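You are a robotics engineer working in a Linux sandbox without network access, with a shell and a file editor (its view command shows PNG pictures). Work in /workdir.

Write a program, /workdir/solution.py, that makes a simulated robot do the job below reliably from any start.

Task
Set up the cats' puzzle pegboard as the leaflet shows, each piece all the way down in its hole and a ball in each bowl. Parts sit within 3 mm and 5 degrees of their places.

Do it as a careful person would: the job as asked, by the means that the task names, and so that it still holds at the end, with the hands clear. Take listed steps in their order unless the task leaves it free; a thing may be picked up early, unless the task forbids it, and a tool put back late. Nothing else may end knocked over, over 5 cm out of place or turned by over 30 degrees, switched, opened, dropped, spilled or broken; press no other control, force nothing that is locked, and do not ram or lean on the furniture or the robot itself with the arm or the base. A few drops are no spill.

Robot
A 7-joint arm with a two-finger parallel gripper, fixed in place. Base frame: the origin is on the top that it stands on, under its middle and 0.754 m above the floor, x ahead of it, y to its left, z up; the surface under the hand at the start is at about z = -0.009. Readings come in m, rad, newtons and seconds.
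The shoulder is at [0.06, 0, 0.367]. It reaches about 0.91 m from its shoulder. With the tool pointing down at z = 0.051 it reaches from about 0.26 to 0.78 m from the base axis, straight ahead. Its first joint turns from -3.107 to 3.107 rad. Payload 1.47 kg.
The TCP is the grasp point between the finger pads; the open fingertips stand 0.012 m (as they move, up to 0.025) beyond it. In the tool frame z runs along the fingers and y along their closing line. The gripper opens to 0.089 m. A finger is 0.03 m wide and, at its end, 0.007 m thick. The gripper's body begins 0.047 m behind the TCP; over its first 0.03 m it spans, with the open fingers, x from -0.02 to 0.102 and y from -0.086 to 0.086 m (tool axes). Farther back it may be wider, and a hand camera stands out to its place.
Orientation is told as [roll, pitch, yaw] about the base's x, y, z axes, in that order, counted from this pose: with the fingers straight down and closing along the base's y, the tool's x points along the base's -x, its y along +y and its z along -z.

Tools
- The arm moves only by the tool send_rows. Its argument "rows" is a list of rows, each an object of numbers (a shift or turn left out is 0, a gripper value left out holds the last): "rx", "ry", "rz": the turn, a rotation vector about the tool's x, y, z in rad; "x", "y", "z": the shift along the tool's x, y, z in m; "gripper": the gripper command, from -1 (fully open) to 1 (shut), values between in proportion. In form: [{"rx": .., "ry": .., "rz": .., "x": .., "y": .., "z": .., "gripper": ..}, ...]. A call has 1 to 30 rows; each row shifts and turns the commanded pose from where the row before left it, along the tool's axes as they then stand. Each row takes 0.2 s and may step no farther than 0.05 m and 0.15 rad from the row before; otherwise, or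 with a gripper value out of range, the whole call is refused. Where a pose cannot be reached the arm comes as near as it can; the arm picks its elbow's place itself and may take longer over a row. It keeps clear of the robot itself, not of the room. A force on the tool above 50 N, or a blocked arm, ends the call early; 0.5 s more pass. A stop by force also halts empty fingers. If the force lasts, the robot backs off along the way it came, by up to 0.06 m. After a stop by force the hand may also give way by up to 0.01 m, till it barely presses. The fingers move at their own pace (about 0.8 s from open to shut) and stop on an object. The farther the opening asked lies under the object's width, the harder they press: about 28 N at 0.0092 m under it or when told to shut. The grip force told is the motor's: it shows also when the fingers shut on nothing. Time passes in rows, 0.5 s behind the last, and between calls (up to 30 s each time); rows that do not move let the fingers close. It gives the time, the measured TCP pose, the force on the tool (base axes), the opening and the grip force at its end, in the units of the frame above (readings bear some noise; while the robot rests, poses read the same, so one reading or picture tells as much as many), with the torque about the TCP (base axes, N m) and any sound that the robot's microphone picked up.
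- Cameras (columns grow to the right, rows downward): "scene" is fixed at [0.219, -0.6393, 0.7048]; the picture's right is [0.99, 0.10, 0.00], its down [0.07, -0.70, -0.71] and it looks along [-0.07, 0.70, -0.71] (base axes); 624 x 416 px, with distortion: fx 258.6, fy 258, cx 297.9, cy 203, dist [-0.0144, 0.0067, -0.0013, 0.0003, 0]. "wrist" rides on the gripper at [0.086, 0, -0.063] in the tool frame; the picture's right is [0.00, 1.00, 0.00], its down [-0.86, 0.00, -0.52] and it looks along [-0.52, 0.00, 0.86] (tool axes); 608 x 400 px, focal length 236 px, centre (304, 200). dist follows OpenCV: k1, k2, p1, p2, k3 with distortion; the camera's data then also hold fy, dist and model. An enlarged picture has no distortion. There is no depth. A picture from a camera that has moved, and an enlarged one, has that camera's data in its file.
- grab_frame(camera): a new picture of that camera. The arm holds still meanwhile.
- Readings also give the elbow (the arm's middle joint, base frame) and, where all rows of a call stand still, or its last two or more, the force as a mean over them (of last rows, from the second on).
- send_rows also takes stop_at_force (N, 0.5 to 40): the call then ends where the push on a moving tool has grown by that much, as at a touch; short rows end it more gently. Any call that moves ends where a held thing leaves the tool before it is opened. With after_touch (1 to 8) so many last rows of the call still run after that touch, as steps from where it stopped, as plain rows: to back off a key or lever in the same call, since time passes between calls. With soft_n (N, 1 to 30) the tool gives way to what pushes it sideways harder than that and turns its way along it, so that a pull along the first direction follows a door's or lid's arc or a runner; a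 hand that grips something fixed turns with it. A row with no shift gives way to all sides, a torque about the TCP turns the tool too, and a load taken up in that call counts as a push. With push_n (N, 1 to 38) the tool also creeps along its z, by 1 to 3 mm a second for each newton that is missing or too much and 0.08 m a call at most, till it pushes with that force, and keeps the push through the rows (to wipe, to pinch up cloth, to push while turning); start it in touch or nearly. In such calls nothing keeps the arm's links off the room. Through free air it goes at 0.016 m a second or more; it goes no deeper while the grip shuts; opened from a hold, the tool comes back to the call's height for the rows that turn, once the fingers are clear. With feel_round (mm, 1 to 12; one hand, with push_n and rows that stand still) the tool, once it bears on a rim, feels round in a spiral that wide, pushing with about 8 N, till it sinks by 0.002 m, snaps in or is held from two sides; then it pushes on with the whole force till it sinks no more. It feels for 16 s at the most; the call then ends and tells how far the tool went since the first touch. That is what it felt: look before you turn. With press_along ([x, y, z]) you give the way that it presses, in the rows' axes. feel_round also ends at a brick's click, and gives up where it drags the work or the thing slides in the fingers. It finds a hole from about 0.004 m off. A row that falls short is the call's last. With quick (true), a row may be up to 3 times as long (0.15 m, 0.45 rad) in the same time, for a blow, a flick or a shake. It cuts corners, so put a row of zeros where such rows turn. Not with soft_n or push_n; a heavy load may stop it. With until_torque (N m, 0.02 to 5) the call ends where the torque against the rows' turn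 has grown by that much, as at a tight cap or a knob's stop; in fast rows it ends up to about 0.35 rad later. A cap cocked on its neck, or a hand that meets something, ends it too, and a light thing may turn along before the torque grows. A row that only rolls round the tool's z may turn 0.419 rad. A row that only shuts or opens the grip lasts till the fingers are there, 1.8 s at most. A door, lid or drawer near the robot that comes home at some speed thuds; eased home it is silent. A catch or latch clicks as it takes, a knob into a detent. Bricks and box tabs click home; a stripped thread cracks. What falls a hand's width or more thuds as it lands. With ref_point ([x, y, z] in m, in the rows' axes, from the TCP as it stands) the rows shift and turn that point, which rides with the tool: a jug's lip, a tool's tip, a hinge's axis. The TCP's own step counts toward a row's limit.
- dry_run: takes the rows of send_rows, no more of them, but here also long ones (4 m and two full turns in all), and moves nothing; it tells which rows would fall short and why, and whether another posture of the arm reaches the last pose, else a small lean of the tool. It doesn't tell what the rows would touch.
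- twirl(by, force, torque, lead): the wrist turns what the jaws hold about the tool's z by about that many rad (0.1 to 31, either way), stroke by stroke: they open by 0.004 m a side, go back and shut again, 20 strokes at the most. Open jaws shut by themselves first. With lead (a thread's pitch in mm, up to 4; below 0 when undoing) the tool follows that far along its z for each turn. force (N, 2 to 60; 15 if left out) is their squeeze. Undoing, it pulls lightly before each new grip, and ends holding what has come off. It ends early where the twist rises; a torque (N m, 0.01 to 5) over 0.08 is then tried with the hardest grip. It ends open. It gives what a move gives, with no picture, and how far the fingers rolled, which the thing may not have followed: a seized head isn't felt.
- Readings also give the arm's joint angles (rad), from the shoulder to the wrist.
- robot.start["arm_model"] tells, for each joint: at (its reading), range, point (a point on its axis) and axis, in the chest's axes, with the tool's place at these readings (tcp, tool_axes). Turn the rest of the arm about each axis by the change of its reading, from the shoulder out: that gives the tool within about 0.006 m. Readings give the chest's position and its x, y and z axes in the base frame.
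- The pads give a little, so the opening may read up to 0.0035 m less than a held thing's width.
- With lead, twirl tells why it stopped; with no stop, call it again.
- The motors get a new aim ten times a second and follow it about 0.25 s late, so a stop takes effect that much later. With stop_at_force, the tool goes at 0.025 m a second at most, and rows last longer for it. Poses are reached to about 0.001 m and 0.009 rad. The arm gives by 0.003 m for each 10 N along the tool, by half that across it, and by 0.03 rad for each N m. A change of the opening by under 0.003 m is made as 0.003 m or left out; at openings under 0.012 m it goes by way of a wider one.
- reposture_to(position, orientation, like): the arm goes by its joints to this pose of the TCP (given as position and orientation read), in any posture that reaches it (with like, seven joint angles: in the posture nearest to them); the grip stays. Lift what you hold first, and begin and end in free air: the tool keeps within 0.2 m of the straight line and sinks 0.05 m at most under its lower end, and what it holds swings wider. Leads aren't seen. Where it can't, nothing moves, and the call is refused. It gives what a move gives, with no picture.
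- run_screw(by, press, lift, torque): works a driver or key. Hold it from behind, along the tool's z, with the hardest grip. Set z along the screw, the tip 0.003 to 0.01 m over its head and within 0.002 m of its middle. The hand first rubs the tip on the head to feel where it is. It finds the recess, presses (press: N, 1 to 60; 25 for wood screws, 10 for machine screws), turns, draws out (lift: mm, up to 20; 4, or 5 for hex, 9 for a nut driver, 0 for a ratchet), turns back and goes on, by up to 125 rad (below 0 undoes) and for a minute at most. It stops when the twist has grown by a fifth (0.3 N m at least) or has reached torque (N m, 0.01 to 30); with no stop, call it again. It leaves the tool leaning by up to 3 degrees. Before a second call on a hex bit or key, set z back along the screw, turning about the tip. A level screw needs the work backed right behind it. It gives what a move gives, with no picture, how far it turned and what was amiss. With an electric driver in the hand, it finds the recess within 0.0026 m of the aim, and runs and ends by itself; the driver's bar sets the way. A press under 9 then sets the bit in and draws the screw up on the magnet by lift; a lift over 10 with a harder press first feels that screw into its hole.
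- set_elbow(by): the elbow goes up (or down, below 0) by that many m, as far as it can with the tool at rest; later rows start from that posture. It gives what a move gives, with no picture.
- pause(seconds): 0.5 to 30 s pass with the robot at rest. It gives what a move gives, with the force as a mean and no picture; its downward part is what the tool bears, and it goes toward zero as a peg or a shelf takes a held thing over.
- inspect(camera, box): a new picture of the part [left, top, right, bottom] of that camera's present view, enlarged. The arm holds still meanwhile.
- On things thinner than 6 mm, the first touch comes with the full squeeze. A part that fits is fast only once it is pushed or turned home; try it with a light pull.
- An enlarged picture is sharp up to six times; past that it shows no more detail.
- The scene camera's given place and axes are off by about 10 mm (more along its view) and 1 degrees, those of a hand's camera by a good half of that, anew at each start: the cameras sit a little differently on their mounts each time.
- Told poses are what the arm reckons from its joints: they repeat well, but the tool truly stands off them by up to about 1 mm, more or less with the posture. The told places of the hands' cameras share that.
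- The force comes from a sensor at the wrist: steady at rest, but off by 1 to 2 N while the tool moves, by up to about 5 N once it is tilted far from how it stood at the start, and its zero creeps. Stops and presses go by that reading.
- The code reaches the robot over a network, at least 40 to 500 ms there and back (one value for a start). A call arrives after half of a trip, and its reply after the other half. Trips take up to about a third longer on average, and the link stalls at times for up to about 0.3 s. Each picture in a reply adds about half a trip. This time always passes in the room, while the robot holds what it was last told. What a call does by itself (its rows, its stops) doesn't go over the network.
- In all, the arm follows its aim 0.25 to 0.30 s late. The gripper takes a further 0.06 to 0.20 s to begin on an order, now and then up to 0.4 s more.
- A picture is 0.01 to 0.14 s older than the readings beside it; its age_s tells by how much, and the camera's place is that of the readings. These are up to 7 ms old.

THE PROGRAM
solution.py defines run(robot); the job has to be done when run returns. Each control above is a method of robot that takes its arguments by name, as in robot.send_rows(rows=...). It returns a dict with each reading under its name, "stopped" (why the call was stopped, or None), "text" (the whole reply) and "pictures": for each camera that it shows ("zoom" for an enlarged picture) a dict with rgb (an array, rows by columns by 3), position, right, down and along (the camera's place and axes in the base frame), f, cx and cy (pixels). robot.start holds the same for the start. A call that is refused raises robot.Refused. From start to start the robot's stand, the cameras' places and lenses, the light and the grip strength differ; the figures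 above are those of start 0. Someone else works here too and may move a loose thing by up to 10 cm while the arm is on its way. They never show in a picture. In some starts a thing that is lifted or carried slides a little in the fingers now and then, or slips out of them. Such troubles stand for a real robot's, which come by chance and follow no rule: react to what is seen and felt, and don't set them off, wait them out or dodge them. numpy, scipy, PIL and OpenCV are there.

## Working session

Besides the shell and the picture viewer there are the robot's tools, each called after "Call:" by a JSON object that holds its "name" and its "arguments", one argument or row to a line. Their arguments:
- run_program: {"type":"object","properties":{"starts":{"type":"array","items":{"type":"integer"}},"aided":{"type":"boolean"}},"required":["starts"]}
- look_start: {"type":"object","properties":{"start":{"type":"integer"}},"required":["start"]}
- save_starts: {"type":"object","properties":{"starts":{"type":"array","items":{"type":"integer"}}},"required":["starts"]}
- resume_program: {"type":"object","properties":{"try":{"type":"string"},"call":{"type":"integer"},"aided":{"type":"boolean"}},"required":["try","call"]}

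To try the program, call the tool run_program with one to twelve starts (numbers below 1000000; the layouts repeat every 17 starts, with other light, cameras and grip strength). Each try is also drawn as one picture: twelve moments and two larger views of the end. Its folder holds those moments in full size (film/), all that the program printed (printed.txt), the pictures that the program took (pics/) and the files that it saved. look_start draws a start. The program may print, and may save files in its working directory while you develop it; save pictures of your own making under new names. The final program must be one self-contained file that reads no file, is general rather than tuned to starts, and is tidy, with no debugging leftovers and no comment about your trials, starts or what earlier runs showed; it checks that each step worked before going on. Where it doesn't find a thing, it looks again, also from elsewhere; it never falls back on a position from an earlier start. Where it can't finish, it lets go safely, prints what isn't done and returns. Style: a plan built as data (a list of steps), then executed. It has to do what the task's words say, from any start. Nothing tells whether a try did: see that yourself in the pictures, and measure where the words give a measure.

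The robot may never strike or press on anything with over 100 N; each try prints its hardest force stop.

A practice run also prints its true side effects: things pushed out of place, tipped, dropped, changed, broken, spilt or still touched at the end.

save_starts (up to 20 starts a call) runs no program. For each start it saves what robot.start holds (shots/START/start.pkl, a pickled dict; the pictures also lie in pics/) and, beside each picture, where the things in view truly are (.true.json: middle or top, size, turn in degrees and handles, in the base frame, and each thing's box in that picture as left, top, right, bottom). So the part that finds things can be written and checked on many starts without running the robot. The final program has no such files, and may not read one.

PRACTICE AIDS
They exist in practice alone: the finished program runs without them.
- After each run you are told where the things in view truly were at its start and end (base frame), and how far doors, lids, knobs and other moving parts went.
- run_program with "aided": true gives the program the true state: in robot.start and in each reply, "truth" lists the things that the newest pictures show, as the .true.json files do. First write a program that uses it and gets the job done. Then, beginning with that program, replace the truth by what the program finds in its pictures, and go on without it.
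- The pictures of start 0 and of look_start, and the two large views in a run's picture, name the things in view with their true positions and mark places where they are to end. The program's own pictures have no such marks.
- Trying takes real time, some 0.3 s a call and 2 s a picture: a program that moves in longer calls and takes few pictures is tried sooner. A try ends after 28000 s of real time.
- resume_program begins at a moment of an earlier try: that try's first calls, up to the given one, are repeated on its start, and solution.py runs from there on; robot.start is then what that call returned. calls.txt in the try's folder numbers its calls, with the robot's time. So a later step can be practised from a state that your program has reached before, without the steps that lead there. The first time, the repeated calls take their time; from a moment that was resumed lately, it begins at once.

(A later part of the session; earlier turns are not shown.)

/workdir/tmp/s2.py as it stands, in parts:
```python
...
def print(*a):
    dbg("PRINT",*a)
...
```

Call:
{"name": "run_program", "arguments": {
  "starts": [60010,60011,60012,60013,60014,60015,60016,60017,60018,60019,60020,60021]
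}}

```text
start 60010: the program ran to its end; ended at 680 s after 445 calls; force stops 0; side effects: none; picture: runs/038_start60010/film.png
truly, at the start (base frame, m): wavy rib middle [0.549, 0.051, 0.021], turned -132.0 degrees; wavy rib middle [0.176, -0.367, 0.021], turned -132.0 degrees; short cone middle [0.067, -0.189, 0.023], turned -132.0 degrees; short cone middle [0.027, -0.234, 0.023], turned -132.0 degrees; short cone middle [-0.013, -0.278, 0.023], turned -132.0 degrees; paw bowl middle [0.462, 0.059, 0.024], turned -132.0 degrees; paw bowl middle [0.479, 0.146, 0.024], turned -132.0 degrees; paw bowl middle [0.563, 0.173, 0.024], turned -132.0 degrees; arched tunnel middle [0.127, -0.323, 0.031], turned -132.0 degrees; tall cone middle [0.114, -0.231, 0.035], turned -132.0 degrees; tall cone middle [0.074, -0.275, 0.035], turned -132.0 degrees; tall cone middle [0.034, -0.32, 0.035], turned -132.0 degrees; toadstool peg middle [0.404, 0.107, 0.031], turned -132.0 degrees; rattle ball middle [0.379, 0.169, 0.017], turned -132.0 degrees; rattle ball middle [0.42, 0.215, 0.017], turned -132.0 degrees; rattle ball middle [0.461, 0.262, 0.017], turned -132.0 degrees
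truly, at the end (base frame, m): wavy rib middle [0.327, 0.012, 0.025], turned -134.0 degrees; wavy rib middle [0.328, -0.101, 0.025], turned -44.0 degrees; short cone middle [0.216, -0.216, 0.027], turned -83.0 degrees; short cone middle [0.272, -0.159, 0.027], turned -55.0 degrees; short cone middle [0.328, -0.158, 0.027], turned -132.0 degrees; paw bowl middle [0.413, -0.129, 0.028], turned -160.0 degrees; paw bowl middle [0.412, -0.016, 0.028], turned -153.0 degrees; paw bowl middle [0.469, -0.072, 0.028], turned -160.0 degrees; arched tunnel middle [0.187, -0.131, 0.035], turned -134.0 degrees; tall cone middle [0.273, -0.272, 0.039], turned -108.0 degrees; tall cone middle [0.329, -0.215, 0.039], turned -69.0 degrees; tall cone middle [0.273, -0.215, 0.039], turned -98.0 degrees; toadstool peg middle [0.356, -0.073, 0.035], turned -118.0 degrees; rattle ball middle [0.412, -0.016, 0.036], turned -163.0 degrees; rattle ball middle [0.469, -0.072, 0.036], turned -177.0 degrees; rattle ball middle [0.413, -0.129, 0.036], turned 175.0 degrees
All 16 pieces sit where the leaflet shows them.

start 60011: the program ran to its end; ended at 687 s after 480 calls; force stops 0; side effects: none; picture: runs/038_start60011/film.png
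truly, at the start (base frame, m): wavy rib middle [0.318, -0.738, 0.025], turned 141.0 degrees; wavy rib middle [-0.115, -0.382, 0.025], turned 141.0 degrees; short cone middle [0.058, -0.266, 0.027], turned 141.0 degrees; short cone middle [0.012, -0.228, 0.027], turned 141.0 degrees; short cone middle [-0.034, -0.19, 0.027], turned 141.0 degrees; paw bowl middle [0.322, -0.651, 0.028], turned 141.0 degrees; paw bowl middle [0.409, -0.664, 0.028], turned 141.0 degrees; paw bowl middle [0.44, -0.747, 0.028], turned 141.0 degrees; arched tunnel middle [-0.074, -0.332, 0.035], turned 141.0 degrees; tall cone middle [0.018, -0.315, 0.039], turned 141.0 degrees; tall cone middle [-0.028, -0.277, 0.039], turned 141.0 degrees; tall cone middle [-0.074, -0.239, 0.039], turned 141.0 degrees; toadstool peg middle [0.367, -0.591, 0.035], turned 141.0 degrees; rattle ball middle [0.429, -0.564, 0.021], turned 141.0 degrees; rattle ball middle [0.477, -0.603, 0.021], turned 141.0 degrees; rattle ball middle [0.525, -0.642, 0.021], turned 141.0 degrees
truly, at the end (base frame, m): wavy rib middle [0.18, -0.496, 0.03], turned 51.0 degrees; wavy rib middle [0.293, -0.485, 0.03], turned 141.0 degrees; short cone middle [0.119, -0.445, 0.032], turned 179.0 degrees; short cone middle [0.124, -0.501, 0.032], turned -155.0 degrees; short cone middle [0.057, -0.394, 0.032], turned 166.0 degrees; paw bowl middle [0.273, -0.572, 0.033], turned 138.0 degrees; paw bowl middle [0.223, -0.634, 0.033], turned 128.0 degrees; paw bowl middle [0.161, -0.584, 0.033], turned 109.0 degrees; arched tunnel middle [0.139, -0.359, 0.04], turned 141.0 degrees; tall cone middle [0.063, -0.451, 0.044], turned 168.0 degrees; tall cone middle [0.068, -0.507, 0.044], turned 129.0 degrees; tall cone middle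 [0.007, -0.457, 0.044], turned 149.0 degrees; toadstool peg middle [0.211, -0.522, 0.04], turned 173.0 degrees; rattle ball middle [0.273, -0.572, 0.04], turned 122.0 degrees; rattle ball middle [0.223, -0.634, 0.04], turned 114.0 degrees; rattle ball middle [0.161, -0.584, 0.04], turned 39.0 degrees
All 16 pieces sit where the leaflet shows them.

start 60012: the program ran to its end; ended at 905 s after 557 calls; force stops 0; side effects: none; picture: runs/038_start60012/film.png
truly, at the start (base frame, m): wavy rib middle [0.4, 0.259, 0.021], turned -94.0 degrees; wavy rib middle [0.361, -0.299, 0.021], turned -94.0 degrees; short cone middle [0.166, -0.226, 0.023], turned -94.0 degrees; short cone middle [0.161, -0.285, 0.023], turned -94.0 degrees; short cone middle [0.157, -0.345, 0.023], turned -94.0 degrees; paw bowl middle [0.326, 0.212, 0.024], turned -94.0 degrees; paw bowl middle [0.287, 0.291, 0.024], turned -94.0 degrees; paw bowl middle [0.337, 0.364, 0.024], turned -94.0 degrees; arched tunnel middle [0.296, -0.295, 0.031], turned -94.0 degrees; tall cone middle [0.228, -0.23, 0.035], turned -94.0 degrees; tall cone middle [0.224, -0.29, 0.035], turned -94.0 degrees; tall cone middle [0.22, -0.35, 0.035], turned -94.0 degrees; toadstool peg middle [0.251, 0.215, 0.031], turned -94.0 degrees; rattle ball middle [0.193, 0.249, 0.017], turned -94.0 degrees; rattle ball middle [0.198, 0.311, 0.017], turned -94.0 degrees; rattle ball middle [0.202, 0.372, 0.017], turned -94.0 degrees
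truly, at the end (base frame, m): wavy rib middle [0.282, 0.007, 0.025], turned 176.0 degrees; wavy rib middle [0.207, 0.092, 0.025], turned 86.0 degrees; short cone middle [0.271, -0.152, 0.027], turned 146.0 degrees; short cone middle [0.319, -0.036, 0.027], turned -86.0 degrees; short cone middle [0.276, -0.073, 0.027], turned -24.0 degrees; paw bowl middle [0.37, 0.122, 0.028], turned -111.0 degrees; paw bowl middle [0.29, 0.126, 0.028], turned -117.0 degrees; paw bowl middle [0.364, 0.041, 0.028], turned -154.0 degrees; arched tunnel middle [0.194, -0.107, 0.035], turned -94.0 degrees; tall cone middle [0.314, -0.116, 0.039], turned -35.0 degrees; tall cone middle [0.357, -0.078, 0.039], turned -17.0 degrees; tall cone middle [0.351, -0.158, 0.039], turned -42.0 degrees; toadstool peg middle [0.285, 0.047, 0.035], turned -70.0 degrees; rattle ball middle [0.29, 0.126, 0.036], turned -133.0 degrees; rattle ball middle [0.364, 0.041, 0.036], turned -153.0 degrees; rattle ball middle [0.37, 0.122, 0.036], turned -142.0 degrees
The wavy rib: it is not in the fingers.
The tall cone: it is not in the fingers.
All 16 pieces sit where the leaflet shows them.

start 60013: the program ran to its end; ended at 657 s after 470 calls; force stops 0; side effects: none; picture: runs/038_start60013/film.png
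truly, at the start (base frame, m): wavy rib middle [0.383, 0.281, 0.02], turned -91.0 degrees; wavy rib middle [0.376, -0.279, 0.02], turned -91.0 degrees; short cone middle [0.177, -0.216, 0.022], turned -91.0 degrees; short cone middle [0.176, -0.276, 0.022], turned -91.0 degrees; short cone middle [0.175, -0.336, 0.022], turned -91.0 degrees; paw bowl middle [0.312, 0.23, 0.023], turned -91.0 degrees; paw bowl middle [0.268, 0.307, 0.023], turned -91.0 degrees; paw bowl middle [0.314, 0.382, 0.023], turned -91.0 degrees; arched tunnel middle [0.311, -0.278, 0.03], turned -91.0 degrees; tall cone middle [0.24, -0.217, 0.034], turned -91.0 degrees; tall cone middle [0.239, -0.277, 0.034], turned -91.0 degrees; tall cone middle [0.238, -0.337, 0.034], turned -91.0 degrees; toadstool peg middle [0.237, 0.228, 0.03], turned -91.0 degrees; rattle ball middle [0.178, 0.259, 0.016], turned -91.0 degrees; rattle ball middle [0.179, 0.321, 0.016], turned -91.0 degrees; rattle ball middle [0.179, 0.383, 0.016], turned -91.0 degrees
truly, at the end (base frame, m): wavy rib middle [0.28, 0.023, 0.025], turned 179.0 degrees; wavy rib middle [0.201, 0.104, 0.025], turned 89.0 degrees; short cone middle [0.278, -0.138, 0.027], turned 44.0 degrees; short cone middle [0.279, -0.058, 0.027], turned -23.0 degrees; short cone middle [0.32, -0.017, 0.027], turned -84.0 degrees; paw bowl middle [0.361, 0.061, 0.028], turned -107.0 degrees; paw bowl middle [0.282, 0.142, 0.028], turned -114.0 degrees; paw bowl middle [0.362, 0.142, 0.028], turned -123.0 degrees; arched tunnel middle [0.199, -0.096, 0.035], turned -91.0 degrees; tall cone middle [0.319, -0.098, 0.039], turned -61.0 degrees; tall cone middle [0.359, -0.058, 0.039], turned -45.0 degrees; tall cone middle [0.358, -0.138, 0.039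], turned -38.0 degrees; toadstool peg middle [0.281, 0.062, 0.035], turned -67.0 degrees; rattle ball middle [0.282, 0.142, 0.036], turned 177.0 degrees; rattle ball middle [0.362, 0.142, 0.036], turned -127.0 degrees; rattle ball middle [0.361, 0.061, 0.036], turned -152.0 degrees
All 16 pieces sit where the leaflet shows them.

start 60014: the program ran to its end; ended at 807 s after 458 calls; force stops 0; side effects: none; picture: runs/038_start60014/film.png
truly, at the start (base frame, m): wavy rib middle [0.742, -0.389, 0.024], turned 175.0 degrees; wavy rib middle [0.184, -0.34, 0.024], turned 175.0 degrees; short cone middle [0.262, -0.146, 0.026], turned 175.0 degrees; short cone middle [0.202, -0.14, 0.026], turned 175.0 degrees; short cone middle [0.142, -0.135, 0.026], turned 175.0 degrees; paw bowl middle [0.696, -0.314, 0.027], turned 175.0 degrees; paw bowl middle [0.776, -0.276, 0.027], turned 175.0 degrees; paw bowl middle [0.848, -0.328, 0.027], turned 175.0 degrees; arched tunnel middle [0.19, -0.275, 0.034], turned 175.0 degrees; tall cone middle [0.256, -0.208, 0.038], turned 175.0 degrees; tall cone middle [0.196, -0.203, 0.038], turned 175.0 degrees; tall cone middle [0.136, -0.198, 0.038], turned 175.0 degrees; toadstool peg middle [0.7, -0.239, 0.034], turned 175.0 degrees; rattle ball middle [0.735, -0.182, 0.02], turned 175.0 degrees; rattle ball middle [0.797, -0.188, 0.02], turned 175.0 degrees; rattle ball middle [0.859, -0.193, 0.02], turned 175.0 degrees
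truly, at the end (base frame, m): wavy rib middle [0.492, -0.266, 0.029], turned 85.0 degrees; wavy rib middle [0.579, -0.194, 0.029], turned 175.0 degrees; short cone middle [0.449, -0.303, 0.031], turned -157.0 degrees; short cone middle [0.413, -0.259, 0.031], turned -162.0 degrees; short cone middle [0.333, -0.252, 0.031], turned -154.0 degrees; paw bowl middle [0.612, -0.277, 0.032], turned 175.0 degrees; paw bowl middle [0.605, -0.357, 0.032], turned 163.0 degrees; paw bowl middle [0.525, -0.35, 0.032], turned 130.0 degrees; arched tunnel middle [0.38, -0.177, 0.039], turned 175.0 degrees; tall cone middle [0.37, -0.296, 0.043], turned 164.0 degrees; tall cone middle [0.406, -0.339, 0.043], turned -172.0 degrees; tall cone middle [0.326, -0.332, 0.043], turned 163.0 degrees; toadstool peg middle [0.532, -0.27, 0.039], turned -163.0 degrees; rattle ball middle [0.612, -0.277, 0.04], turned 162.0 degrees; rattle ball middle [0.605, -0.357, 0.04], turned -70.0 degrees; rattle ball middle [0.525, -0.35, 0.04], turned 155.0 degrees
All 16 pieces sit where the leaflet shows them.

start 60015: the program ran to its end; ended at 760 s after 522 calls; force stops 0; side effects: none; picture: runs/038_start60015/film.png
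truly, at the start (base frame, m): wavy rib middle [0.549, -0.026, 0.021], turned -139.0 degrees; wavy rib middle [0.126, -0.393, 0.021], turned -139.0 degrees; short cone middle [0.04, -0.203, 0.023], turned -139.0 degrees; short cone middle [-0.005, -0.242, 0.023], turned -139.0 degrees; short cone middle [-0.05, -0.281, 0.023], turned -139.0 degrees; paw bowl middle [0.464, -0.007, 0.024], turned -139.0 degrees; paw bowl middle [0.492, 0.077, 0.024], turned -139.0 degrees; paw bowl middle [0.579, 0.093, 0.024], turned -139.0 degrees; arched tunnel middle [0.084, -0.344, 0.031], turned -139.0 degrees; tall cone middle [0.082, -0.25, 0.035], turned -139.0 degrees; tall cone middle [0.037, -0.29, 0.035], turned -139.0 degrees; tall cone middle [-0.009, -0.329, 0.035], turned -139.0 degrees; toadstool peg middle [0.412, 0.048, 0.031], turned -139.0 degrees; rattle ball middle [0.396, 0.113, 0.017], turned -139.0 degrees; rattle ball middle [0.442, 0.153, 0.017], turned -139.0 degrees; rattle ball middle [0.489, 0.194, 0.017], turned -139.0 degrees
truly, at the end (base frame, m): wavy rib middle [0.324, -0.039, 0.026], turned -141.0 degrees; wavy rib middle [0.314, -0.152, 0.026], turned -51.0 degrees; short cone middle [0.19, -0.253, 0.028], turned -78.0 degrees; short cone middle [0.309, -0.208, 0.028], turned -150.0 degrees; short cone middle [0.252, -0.203, 0.028], turned -76.0 degrees; paw bowl middle [0.407, -0.076, 0.029], turned -151.0 degrees; paw bowl middle [0.457, -0.138, 0.029], turned -167.0 degrees; paw bowl middle [0.395, -0.188, 0.029], turned -178.0 degrees; arched tunnel middle [0.17, -0.166, 0.036], turned 40.0 degrees; tall cone middle [0.241, -0.315, 0.04], turned -99.0 degrees; tall cone middle [0.247, -0.259, 0.04], turned -114.0 degrees; tall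 cone middle [0.303, -0.265, 0.04], turned -84.0 degrees; toadstool peg middle [0.345, -0.126, 0.036], turned -111.0 degrees; rattle ball middle [0.407, -0.076, 0.036], turned 155.0 degrees; rattle ball middle [0.457, -0.138, 0.036], turned -166.0 degrees; rattle ball middle [0.395, -0.188, 0.036], turned 161.0 degrees
All 16 pieces sit where the leaflet shows them.

start 60016: the program ran to its end; ended at 795 s after 441 calls; force stops 0; side effects: none; picture: runs/038_start60016/film.png
truly, at the start (base frame, m): wavy rib middle [0.477, 0.042, 0.024], turned -123.0 degrees; wavy rib middle [0.169, -0.425, 0.024], turned -123.0 degrees; short cone middle [0.035, -0.265, 0.026], turned -123.0 degrees; short cone middle [0.002, -0.315, 0.026], turned -123.0 degrees; short cone middle [-0.031, -0.365, 0.026], turned -123.0 degrees; paw bowl middle [0.39, 0.037, 0.027], turned -123.0 degrees; paw bowl middle [0.395, 0.126, 0.027], turned -123.0 degrees; paw bowl middle [0.474, 0.164, 0.027], turned -123.0 degrees; arched tunnel middle [0.115, -0.389, 0.034], turned -123.0 degrees; tall cone middle [0.088, -0.3, 0.038], turned -123.0 degrees; tall cone middle [0.055, -0.35, 0.038], turned -123.0 degrees; tall cone middle [0.022, -0.4, 0.038], turned -123.0 degrees; toadstool peg middle [0.326, 0.076, 0.034], turned -123.0 degrees; rattle ball middle [0.292, 0.134, 0.021], turned -123.0 degrees; rattle ball middle [0.327, 0.186, 0.021], turned -123.0 degrees; rattle ball middle [0.361, 0.238, 0.021], turned -123.0 degrees
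truly, at the end (base frame, m): wavy rib middle [0.251, -0.12, 0.029], turned 147.0 degrees; wavy rib middle [0.228, -0.009, 0.029], turned 57.0 degrees; short cone middle [0.207, -0.186, 0.031], turned -50.0 degrees; short cone middle [0.262, -0.175, 0.031], turned -109.0 degrees; short cone middle [0.163, -0.253, 0.031], turned -57.0 degrees; paw bowl middle [0.34, -0.131, 0.032], turned -140.0 degrees; paw bowl middle [0.317, -0.019, 0.032], turned -149.0 degrees; paw bowl middle [0.384, -0.064, 0.032], turned -156.0 degrees; arched tunnel middle [0.118, -0.176, 0.039], turned -123.0 degrees; tall cone middle [0.218, -0.242, 0.043], turned -65.0 degrees; tall cone middle [0.274, -0.23, 0.043], turned -80.0 degrees; tall cone middle [0.23, -0.297, 0.043], turned -103.0 degrees; toadstool peg middle [0.272, -0.086, 0.039], turned -89.0 degrees; rattle ball middle [0.317, -0.019, 0.04], turned -146.0 degrees; rattle ball middle [0.384, -0.064, 0.04], turned -140.0 degrees; rattle ball middle [0.34, -0.131, 0.04], turned 175.0 degrees
All 16 pieces sit where the leaflet shows them.

start 60017: the program ran to its end; ended at 665 s after 428 calls; force stops 0; side effects: none; picture: runs/038_start60017/film.png
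truly, at the start (base frame, m): wavy rib middle [0.435, 0.193, 0.02], turned -104.0 degrees; wavy rib middle [0.296, -0.349, 0.02], turned -104.0 degrees; short cone middle [0.117, -0.242, 0.022], turned -104.0 degrees; short cone middle [0.103, -0.3, 0.022], turned -104.0 degrees; short cone middle [0.088, -0.358, 0.022], turned -104.0 degrees; paw bowl middle [0.354, 0.16, 0.023], turned -104.0 degrees; paw bowl middle [0.329, 0.245, 0.023], turned -104.0 degrees; paw bowl middle [0.391, 0.308, 0.023], turned -104.0 degrees; arched tunnel middle [0.233, -0.333, 0.03], turned -104.0 degrees; tall cone middle [0.178, -0.257, 0.034], turned -104.0 degrees; tall cone middle [0.164, -0.315, 0.034], turned -104.0 degrees; tall cone middle [0.149, -0.374, 0.034], turned -104.0 degrees; toadstool peg middle [0.28, 0.176, 0.03], turned -104.0 degrees; rattle ball middle [0.23, 0.22, 0.016], turned -104.0 degrees; rattle ball middle [0.245, 0.28, 0.016], turned -104.0 degrees; rattle ball middle [0.26, 0.34, 0.016], turned -104.0 degrees
truly, at the end (base frame, m): wavy rib middle [0.274, -0.034, 0.025], turned 166.0 degrees; wavy rib middle [0.216, 0.063, 0.025], turned 75.0 degrees; short cone middle [0.235, -0.189, 0.027], turned -31.0 degrees; short cone middle [0.254, -0.112, 0.027], turned 98.0 degrees; short cone middle [0.303, -0.082, 0.027], turned -68.0 degrees; paw bowl middle [0.362, -0.015, 0.028], turned -121.0 degrees; paw bowl middle [0.304, 0.082, 0.028], turned -128.0 degrees; paw bowl middle [0.381, 0.062, 0.028], turned -136.0 degrees; arched tunnel middle [0.167, -0.131, 0.035], turned -104.0 degrees; tall cone middle [0.284, -0.16, 0.039], turned -46.0 degrees; tall cone middle [0.332, -0.131, 0.039], turned -73.0 degrees; tall cone middle [0.312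, -0.209, 0.039], turned -68.0 degrees; toadstool peg middle [0.284, 0.005, 0.035], turned -82.0 degrees; rattle ball middle [0.362, -0.015, 0.035], turned -172.0 degrees; rattle ball middle [0.304, 0.082, 0.035], turned -134.0 degrees; rattle ball middle [0.381, 0.062, 0.035], turned -148.0 degrees
All 16 pieces sit where the leaflet shows them.

start 60018: the program ran to its end; ended at 544 s after 410 calls; force stops 0; side effects: none; picture: runs/038_start60018/film.png
truly, at the start (base frame, m): wavy rib middle [0.687, -0.458, 0.024], turned 172.0 degrees; wavy rib middle [0.133, -0.377, 0.024], turned 172.0 degrees; short cone middle [0.221, -0.188, 0.026], turned 172.0 degrees; short cone middle [0.162, -0.179, 0.026], turned 172.0 degrees; short cone middle [0.103, -0.17, 0.026], turned 172.0 degrees; paw bowl middle [0.646, -0.381, 0.027], turned 172.0 degrees; paw bowl middle [0.727, -0.348, 0.027], turned 172.0 degrees; paw bowl middle [0.796, -0.403, 0.027], turned 172.0 degrees; arched tunnel middle [0.142, -0.313, 0.034], turned 172.0 degrees; tall cone middle [0.212, -0.25, 0.038], turned 172.0 degrees; tall cone middle [0.153, -0.241, 0.038], turned 172.0 degrees; tall cone middle [0.093, -0.233, 0.038], turned 172.0 degrees; toadstool peg middle [0.654, -0.307, 0.034], turned 172.0 degrees; rattle ball middle [0.692, -0.252, 0.02], turned 172.0 degrees; rattle ball middle [0.753, -0.261, 0.02], turned 172.0 degrees; rattle ball middle [0.815, -0.27, 0.02], turned 172.0 degrees
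truly, at the end (base frame, m): wavy rib middle [0.445, -0.322, 0.029], turned 82.0 degrees; wavy rib middle [0.535, -0.254, 0.029], turned 172.0 degrees; short cone middle [0.399, -0.355, 0.031], turned -169.0 degrees; short cone middle [0.366, -0.311, 0.031], turned -130.0 degrees; short cone middle [0.286, -0.298, 0.031], turned -151.0 degrees; paw bowl middle [0.563, -0.339, 0.032], turned 171.0 degrees; paw bowl middle [0.551, -0.418, 0.032], turned 160.0 degrees; paw bowl middle [0.472, -0.407, 0.032], turned 140.0 degrees; arched tunnel middle [0.338, -0.226, 0.039], turned 172.0 degrees; tall cone middle [0.32, -0.344, 0.043], turned 162.0 degrees; tall cone middle [0.274, -0.377, 0.043], turned 135.0 degrees; tall cone middle [0.354, -0.389, 0.043], turned 140.0 degrees; toadstool peg middle [0.484, -0.327, 0.039], turned -169.0 degrees; rattle ball middle [0.563, -0.339, 0.039], turned 164.0 degrees; rattle ball middle [0.551, -0.418, 0.039], turned 115.0 degrees; rattle ball middle [0.472, -0.407, 0.039], turned 151.0 degrees
All 16 pieces sit where the leaflet shows them.

start 60019: the program ran to its end; ended at 580 s after 409 calls; force stops 0; side effects: none; picture: runs/038_start60019/film.png
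truly, at the start (base frame, m): wavy rib middle [0.476, 0.029, 0.023], turned -124.0 degrees; wavy rib middle [0.164, -0.436, 0.023], turned -124.0 degrees; short cone middle [0.031, -0.274, 0.025], turned -124.0 degrees; short cone middle [-0.002, -0.324, 0.025], turned -124.0 degrees; short cone middle [-0.035, -0.374, 0.025], turned -124.0 degrees; paw bowl middle [0.389, 0.025, 0.026], turned -124.0 degrees; paw bowl middle [0.394, 0.113, 0.026], turned -124.0 degrees; paw bowl middle [0.474, 0.151, 0.026], turned -124.0 degrees; arched tunnel middle [0.11, -0.399, 0.033], turned -124.0 degrees; tall cone middle [0.084, -0.309, 0.037], turned -124.0 degrees; tall cone middle [0.05, -0.359, 0.037], turned -124.0 degrees; tall cone middle [0.017, -0.409, 0.037], turned -124.0 degrees; toadstool peg middle [0.325, 0.065, 0.033], turned -124.0 degrees; rattle ball middle [0.292, 0.123, 0.019], turned -124.0 degrees; rattle ball middle [0.327, 0.174, 0.019], turned -124.0 degrees; rattle ball middle [0.361, 0.226, 0.019], turned -124.0 degrees
truly, at the end (base frame, m): wavy rib middle [0.249, -0.131, 0.027], turned 147.0 degrees; wavy rib middle [0.226, -0.021, 0.027], turned 56.0 degrees; short cone middle [0.204, -0.198, 0.029], turned -96.0 degrees; short cone middle [0.259, -0.187, 0.029], turned -111.0 degrees; short cone middle [0.159, -0.264, 0.029], turned -74.0 degrees; paw bowl middle [0.337, -0.143, 0.03], turned -140.0 degrees; paw bowl middle [0.315, -0.031, 0.03], turned -153.0 degrees; paw bowl middle [0.382, -0.076, 0.03], turned -157.0 degrees; arched tunnel middle [0.115, -0.186, 0.037], turned -124.0 degrees; tall cone middle [0.27, -0.242, 0.041], turned -73.0 degrees; tall cone middle [0.215, -0.254, 0.041], turned -76.0 degrees; tall cone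 middle [0.226, -0.308, 0.041], turned -104.0 degrees; toadstool peg middle [0.271, -0.098, 0.037], turned -88.0 degrees; rattle ball middle [0.315, -0.031, 0.038], turned -38.0 degrees; rattle ball middle [0.382, -0.076, 0.038], turned -170.0 degrees; rattle ball middle [0.337, -0.143, 0.038], turned 147.0 degrees
All 16 pieces sit where the leaflet shows them.

start 60020: the program ran to its end; ended at 759 s after 450 calls; force stops 0; side effects: none; picture: runs/038_start60020/film.png
truly, at the start (base frame, m): wavy rib middle [0.355, 0.215, 0.019], turned -86.0 degrees; wavy rib middle [0.392, -0.344, 0.019], turned -86.0 degrees; short cone middle [0.188, -0.297, 0.021], turned -86.0 degrees; short cone middle [0.192, -0.357, 0.021], turned -86.0 degrees; short cone middle [0.196, -0.417, 0.021], turned -86.0 degrees; paw bowl middle [0.289, 0.158, 0.022], turned -86.0 degrees; paw bowl middle [0.239, 0.231, 0.022], turned -86.0 degrees; paw bowl middle [0.279, 0.31, 0.022], turned -86.0 degrees; arched tunnel middle [0.327, -0.348, 0.029], turned -86.0 degrees; tall cone middle [0.251, -0.293, 0.033], turned -86.0 degrees; tall cone middle [0.255, -0.353, 0.033], turned -86.0 degrees; tall cone middle [0.259, -0.413, 0.033], turned -86.0 degrees; toadstool peg middle [0.214, 0.15, 0.029], turned -86.0 degrees; rattle ball middle [0.152, 0.176, 0.016], turned -86.0 degrees; rattle ball middle [0.148, 0.238, 0.016], turned -86.0 degrees; rattle ball middle [0.144, 0.3, 0.016], turned -86.0 degrees
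truly, at the end (base frame, m): wavy rib middle [0.308, -0.05, 0.024], turned -175.0 degrees; wavy rib middle [0.222, 0.023, 0.024], turned 95.0 degrees; short cone middle [0.352, -0.086, 0.026], turned -66.0 degrees; short cone middle [0.322, -0.209, 0.026], turned -40.0 degrees; short cone middle [0.315, -0.129, 0.026], turned -56.0 degrees; paw bowl middle [0.378, 0.076, 0.027], turned -108.0 degrees; paw bowl middle [0.299, 0.07, 0.027], turned -123.0 degrees; paw bowl middle [0.385, -0.003, 0.027], turned -112.0 degrees; arched tunnel middle [0.239, -0.176, 0.034], turned -85.0 degrees; tall cone middle [0.395, -0.123, 0.038], turned -50.0 degrees; tall cone middle [0.402, -0.203, 0.038], turned -71.0 degrees; tall cone middle [0.359, -0.166, 0.038], turned -6.0 degrees; toadstool peg middle [0.305, -0.01, 0.034], turned 152.0 degrees; rattle ball middle [0.385, -0.003, 0.035], turned -90.0 degrees; rattle ball middle [0.378, 0.076, 0.035], turned 83.0 degrees; rattle ball middle [0.299, 0.07, 0.035], turned -152.0 degrees
All 16 pieces sit where the leaflet shows them.

start 60021: the program ran to its end; ended at 681 s after 470 calls; force stops 0; side effects: none; picture: runs/038_start60021/film.png
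truly, at the start (base frame, m): wavy rib middle [0.406, 0.139, 0.028], turned -101.0 degrees; wavy rib middle [0.302, -0.411, 0.028], turned -101.0 degrees; short cone middle [0.117, -0.315, 0.03], turned -101.0 degrees; short cone middle [0.106, -0.374, 0.03], turned -101.0 degrees; short cone middle [0.095, -0.433, 0.03], turned -101.0 degrees; paw bowl middle [0.328, 0.101, 0.031], turned -101.0 degrees; paw bowl middle [0.298, 0.184, 0.031], turned -101.0 degrees; paw bowl middle [0.356, 0.25, 0.031], turned -101.0 degrees; arched tunnel middle [0.238, -0.399, 0.038], turned -101.0 degrees; tall cone middle [0.179, -0.327, 0.042], turned -101.0 degrees; tall cone middle [0.168, -0.386, 0.042], turned -101.0 degrees; tall cone middle [0.156, -0.445, 0.042], turned -101.0 degrees; toadstool peg middle [0.254, 0.112, 0.038], turned -101.0 degrees; rattle ball middle [0.2, 0.153, 0.024], turned -101.0 degrees; rattle ball middle [0.212, 0.214, 0.024], turned -101.0 degrees; rattle ball middle [0.223, 0.275, 0.024], turned -101.0 degrees
truly, at the end (base frame, m): wavy rib middle [0.3, -0.106, 0.032], turned 168.0 degrees; wavy rib middle [0.239, -0.011, 0.032], turned 78.0 degrees; short cone middle [0.331, -0.153, 0.034], turned -80.0 degrees; short cone middle [0.267, -0.262, 0.034], turned -54.0 degrees; short cone middle [0.284, -0.184, 0.034], turned -39.0 degrees; paw bowl middle [0.403, -0.005, 0.035], turned -122.0 degrees; paw bowl middle [0.325, 0.011, 0.035], turned -136.0 degrees; paw bowl middle [0.387, -0.083, 0.035], turned -156.0 degrees; arched tunnel middle [0.197, -0.206, 0.042], turned -102.0 degrees; tall cone middle [0.314, -0.231, 0.046], turned -58.0 degrees; tall cone middle [0.345, -0.279, 0.046], turned -55.0 degrees; tall cone middle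 [0.362, -0.2, 0.046], turned -57.0 degrees; toadstool peg middle [0.308, -0.067, 0.042], turned -56.0 degrees; rattle ball middle [0.387, -0.083, 0.043], turned -156.0 degrees; rattle ball middle [0.325, 0.011, 0.043], turned -135.0 degrees; rattle ball middle [0.403, -0.005, 0.043], turned -84.0 degrees
The wavy rib: the fingers met something on their way to it.
All 16 pieces sit where the leaflet shows them.
```

```bash
cd /workdir && export OMP_NUM_THREADS=1 OPENBLAS_NUM_THREADS=1 && cat > dev/judge38.py <<'EOF'
import sys,itertools,numpy as np
# per start: the two ribs at the start (x y, x y), their z; then at the end in mm: 2 ribs(x y z yaw), 3 short, 3 bowls, tunnel(x y z yaw), 3 tall, toadstool, 3 balls
D={
60010:"549 51 176 -367 21|327 12 25 -134;328 -101 25 -44;216 -216 27;272 -159 27;328 -158 27;413 -129 28;412 -16 28;469 -72 28;187 -131 35 -134;273 -272 39;329 -215 39;273 -215 39;356 -73 35;412 -16 36;469 -72 36;413 -129 36",
60011:"318 -738 -115 -382 25|180 -496 30 51;293 -485 30 141;119 -445 32;124 -501 32;57 -394 32;273 -572 33;223 -634 33;161 -584 33;139 -359 40 141;63 -451 44;68 -507 44;7 -457 44;211 -522 40;273 -572 40;223 -634 40;161 -584 40",
60012:"400 259 361 -299 21|282 7 25 176;207 92 25 86;271 -152 27;319 -36 27;276 -73 27;370 122 28;290 126 28;364 41 28;194 -107 35 -94;314 -116 39;357 -78 39;351 -158 39;285 47 35;290 126 36;364 41 36;370 122 36",
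60013:"383 281 376 -279 20|280 23 25 179;201 104 25 89;278 -138 27;279 -58 27;320 -17 27;361 61 28;282 142 28;362 142 28;199 -96 35 -91;319 -98 39;359 -58 39;358 -138 39;281 62 35;282 142 36;362 142 36;361 61 36",
60014:"742 -389 184 -340 24|492 -266 29 85;579 -194 29 175;449 -303 31;413 -259 31;333 -252 31;612 -277 32;605 -357 32;525 -350 32;380 -177 39 175;370 -296 43;406 -339 43;326 -332 43;532 -270 39;612 -277 40;605 -357 40;525 -350 40",
60015:"549 -26 126 -393 21|324 -39 26 -141;314 -152 26 -51;190 -253 28;309 -208 28;252 -203 28;407 -76 29;457 -138 29;395 -188 29;170 -166 36 40;241 -315 40;247 -259 40;303 -265 40;345 -126 36;407 -76 36;457 -138 36;395 -188 36",
60016:"477 42 169 -425 24|251 -120 29 147;228 -9 29 57;207 -186 31;262 -175 31;163 -253 31;340 -131 32;317 -19 32;384 -64 32;118 -176 39 -123;218 -242 43;274 -230 43;230 -297 43;272 -86 39;317 -19 40;384 -64 40;340 -131 40",
60017:"435 193 296 -349 20|274 -34 25 166;216 63 25 75;235 -189 27;254 -112 27;303 -82 27;362 -15 28;304 82 28;381 62 28;167 -131 35 -104;284 -160 39;332 -131 39;312 -209 39;284 5 35;362 -15 35;304 82 35;381 62 35",
60018:"687 -458 133 -377 24|445 -322 29 82;535 -254 29 172;399 -355 31;366 -311 31;286 -298 31;563 -339 32;551 -418 32;472 -407 32;338 -226 39 172;320 -344 43;274 -377 43;354 -389 43;484 -327 39;563 -339 39;551 -418 39;472 -407 39",
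60019:"476 29 164 -436 23|249 -131 27 147;226 -21 27 56;204 -198 29;259 -187 29;159 -264 29;337 -143 30;315 -31 30;382 -76 30;115 -186 37 -124;270 -242 41;215 -254 41;226 -308 41;271 -98 37;315 -31 38;382 -76 38;337 -143 38",
60020:"355 215 392 -344 19|308 -50 24 -175;222 23 24 95;352 -86 26;322 -209 26;315 -129 26;378 76 27;299 70 27;385 -3 27;239 -176 34 -85;395 -123 38;402 -203 38;359 -166 38;305 -10 34;385 -3 35;378 76 35;299 70 35",
60021:"406 139 302 -411 28|300 -106 32 168;239 -11 32 78;331 -153 34;267 -262 34;284 -184 34;403 -5 35;325 11 35;387 -83 35;197 -206 42 -102;314 -231 46;345 -279 46;362 -200 46;308 -67 42;387 -83 43;325 11 43;403 -5 43",
}
G=[([(1,0),(3,2)],0),([(4,3),(5,2),(7,2)],2),([(0,2),(0,4),(2,4)],3),([(6,0)],10),([(5,4),(6,3),(7,4)],14),([(2,2)],10),([(0,2),(0,4),(2,4)],11)]
def judge(n,s):
    a,b=s.split('|'); a=list(map(float,a.split())); P=[list(map(float,p.split())) for p in b.split(';')]
    i=0;grp=[]
    for h,dz in G: grp.append(([(c-3.5)*40+1j*(r-2)*40 for c,r in h],P[i:i+len(h)],dz)); i+=len(h)
    A=np.array([np.mean(g[0]) for g in grp]);B=np.array([np.mean([p[0]+1j*p[1] for p in g[1]]) for g in grp])
    R=np.exp(1j*np.angle(np.sum((B-B.mean())*np.conj(A-A.mean())))); c=B.mean()-A.mean()*R
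    xy=[];z=[];ang=[]
    for k,(H,Q,dz) in enumerate(grp):
        for j,h in enumerate(H):
            q=min(Q,key=lambda p:abs(p[0]+1j*p[1]-c-h*R)); xy.append(abs(q[0]+1j*q[1]-c-h*R)); z.append(q[2]-a[4]-dz)
            if len(q)>3: ang.append(abs((q[3]-np.degrees(np.angle(R))-90*(k==0 and j==1)+90)%180-90))
    r1,r2=a[0]+1j*a[1],a[2]+1j*a[3]; R0=(r2-r1)/abs(r2-r1); off=(c-(r1+r2)/2)/R0
    return f'{n} worst xy {max(xy):.1f} mm, angle {max(ang):.1f}, height over start {min(z):.0f}..{max(z):.0f} (seated 4..5); board moved {abs(off+100j):.1f} mm {np.degrees(np.angle(R/R0)):.1f} deg'
if __name__=='__main__':
    for n,s in D.items(): print(judge(n,s))
EOF
python dev/judge38.py; cat runs/038_start60012/printed.txt
```

```text
60010 worst xy 0.5 mm, angle 0.5, height over start 4..4 (seated 4..5); board moved 35.7 mm -2.7 deg
60011 worst xy 1.0 mm, angle 0.4, height over start 4..5 (seated 4..5); board moved 0.8 mm -0.0 deg
60012 worst xy 0.7 mm, angle 0.1, height over start 4..4 (seated 4..5); board moved 0.2 mm 0.1 deg
60013 worst xy 1.0 mm, angle 0.2, height over start 5..5 (seated 4..5); board moved 0.7 mm -0.1 deg
60014 worst xy 0.7 mm, angle 0.0, height over start 5..5 (seated 4..5); board moved 0.7 mm 0.0 deg
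60015 worst xy 0.8 mm, angle 0.6, height over start 4..5 (seated 4..5); board moved 40.3 mm -1.5 deg
60016 worst xy 0.9 mm, angle 0.4, height over start 5..5 (seated 4..5); board moved 0.3 mm 0.0 deg
60017 worst xy 0.7 mm, angle 0.7, height over start 4..5 (seated 4..5); board moved 0.7 mm 0.1 deg
60018 worst xy 1.1 mm, angle 0.4, height over start 4..5 (seated 4..5); board moved 0.3 mm -0.1 deg
60019 worst xy 1.0 mm, angle 0.9, height over start 4..4 (seated 4..5); board moved 0.3 mm -0.0 deg
60020 worst xy 0.6 mm, angle 0.2, height over start 5..5 (seated 4..5); board moved 36.6 mm 1.0 deg
60021 worst xy 0.7 mm, angle 0.0, height over start 4..4 (seated 4..5); board moved 41.0 mm -1.3 deg
The wavy rib: it is not in the fingers.
The tall cone: it is not in the fingers.
All 16 pieces sit where the leaflet shows them.
```

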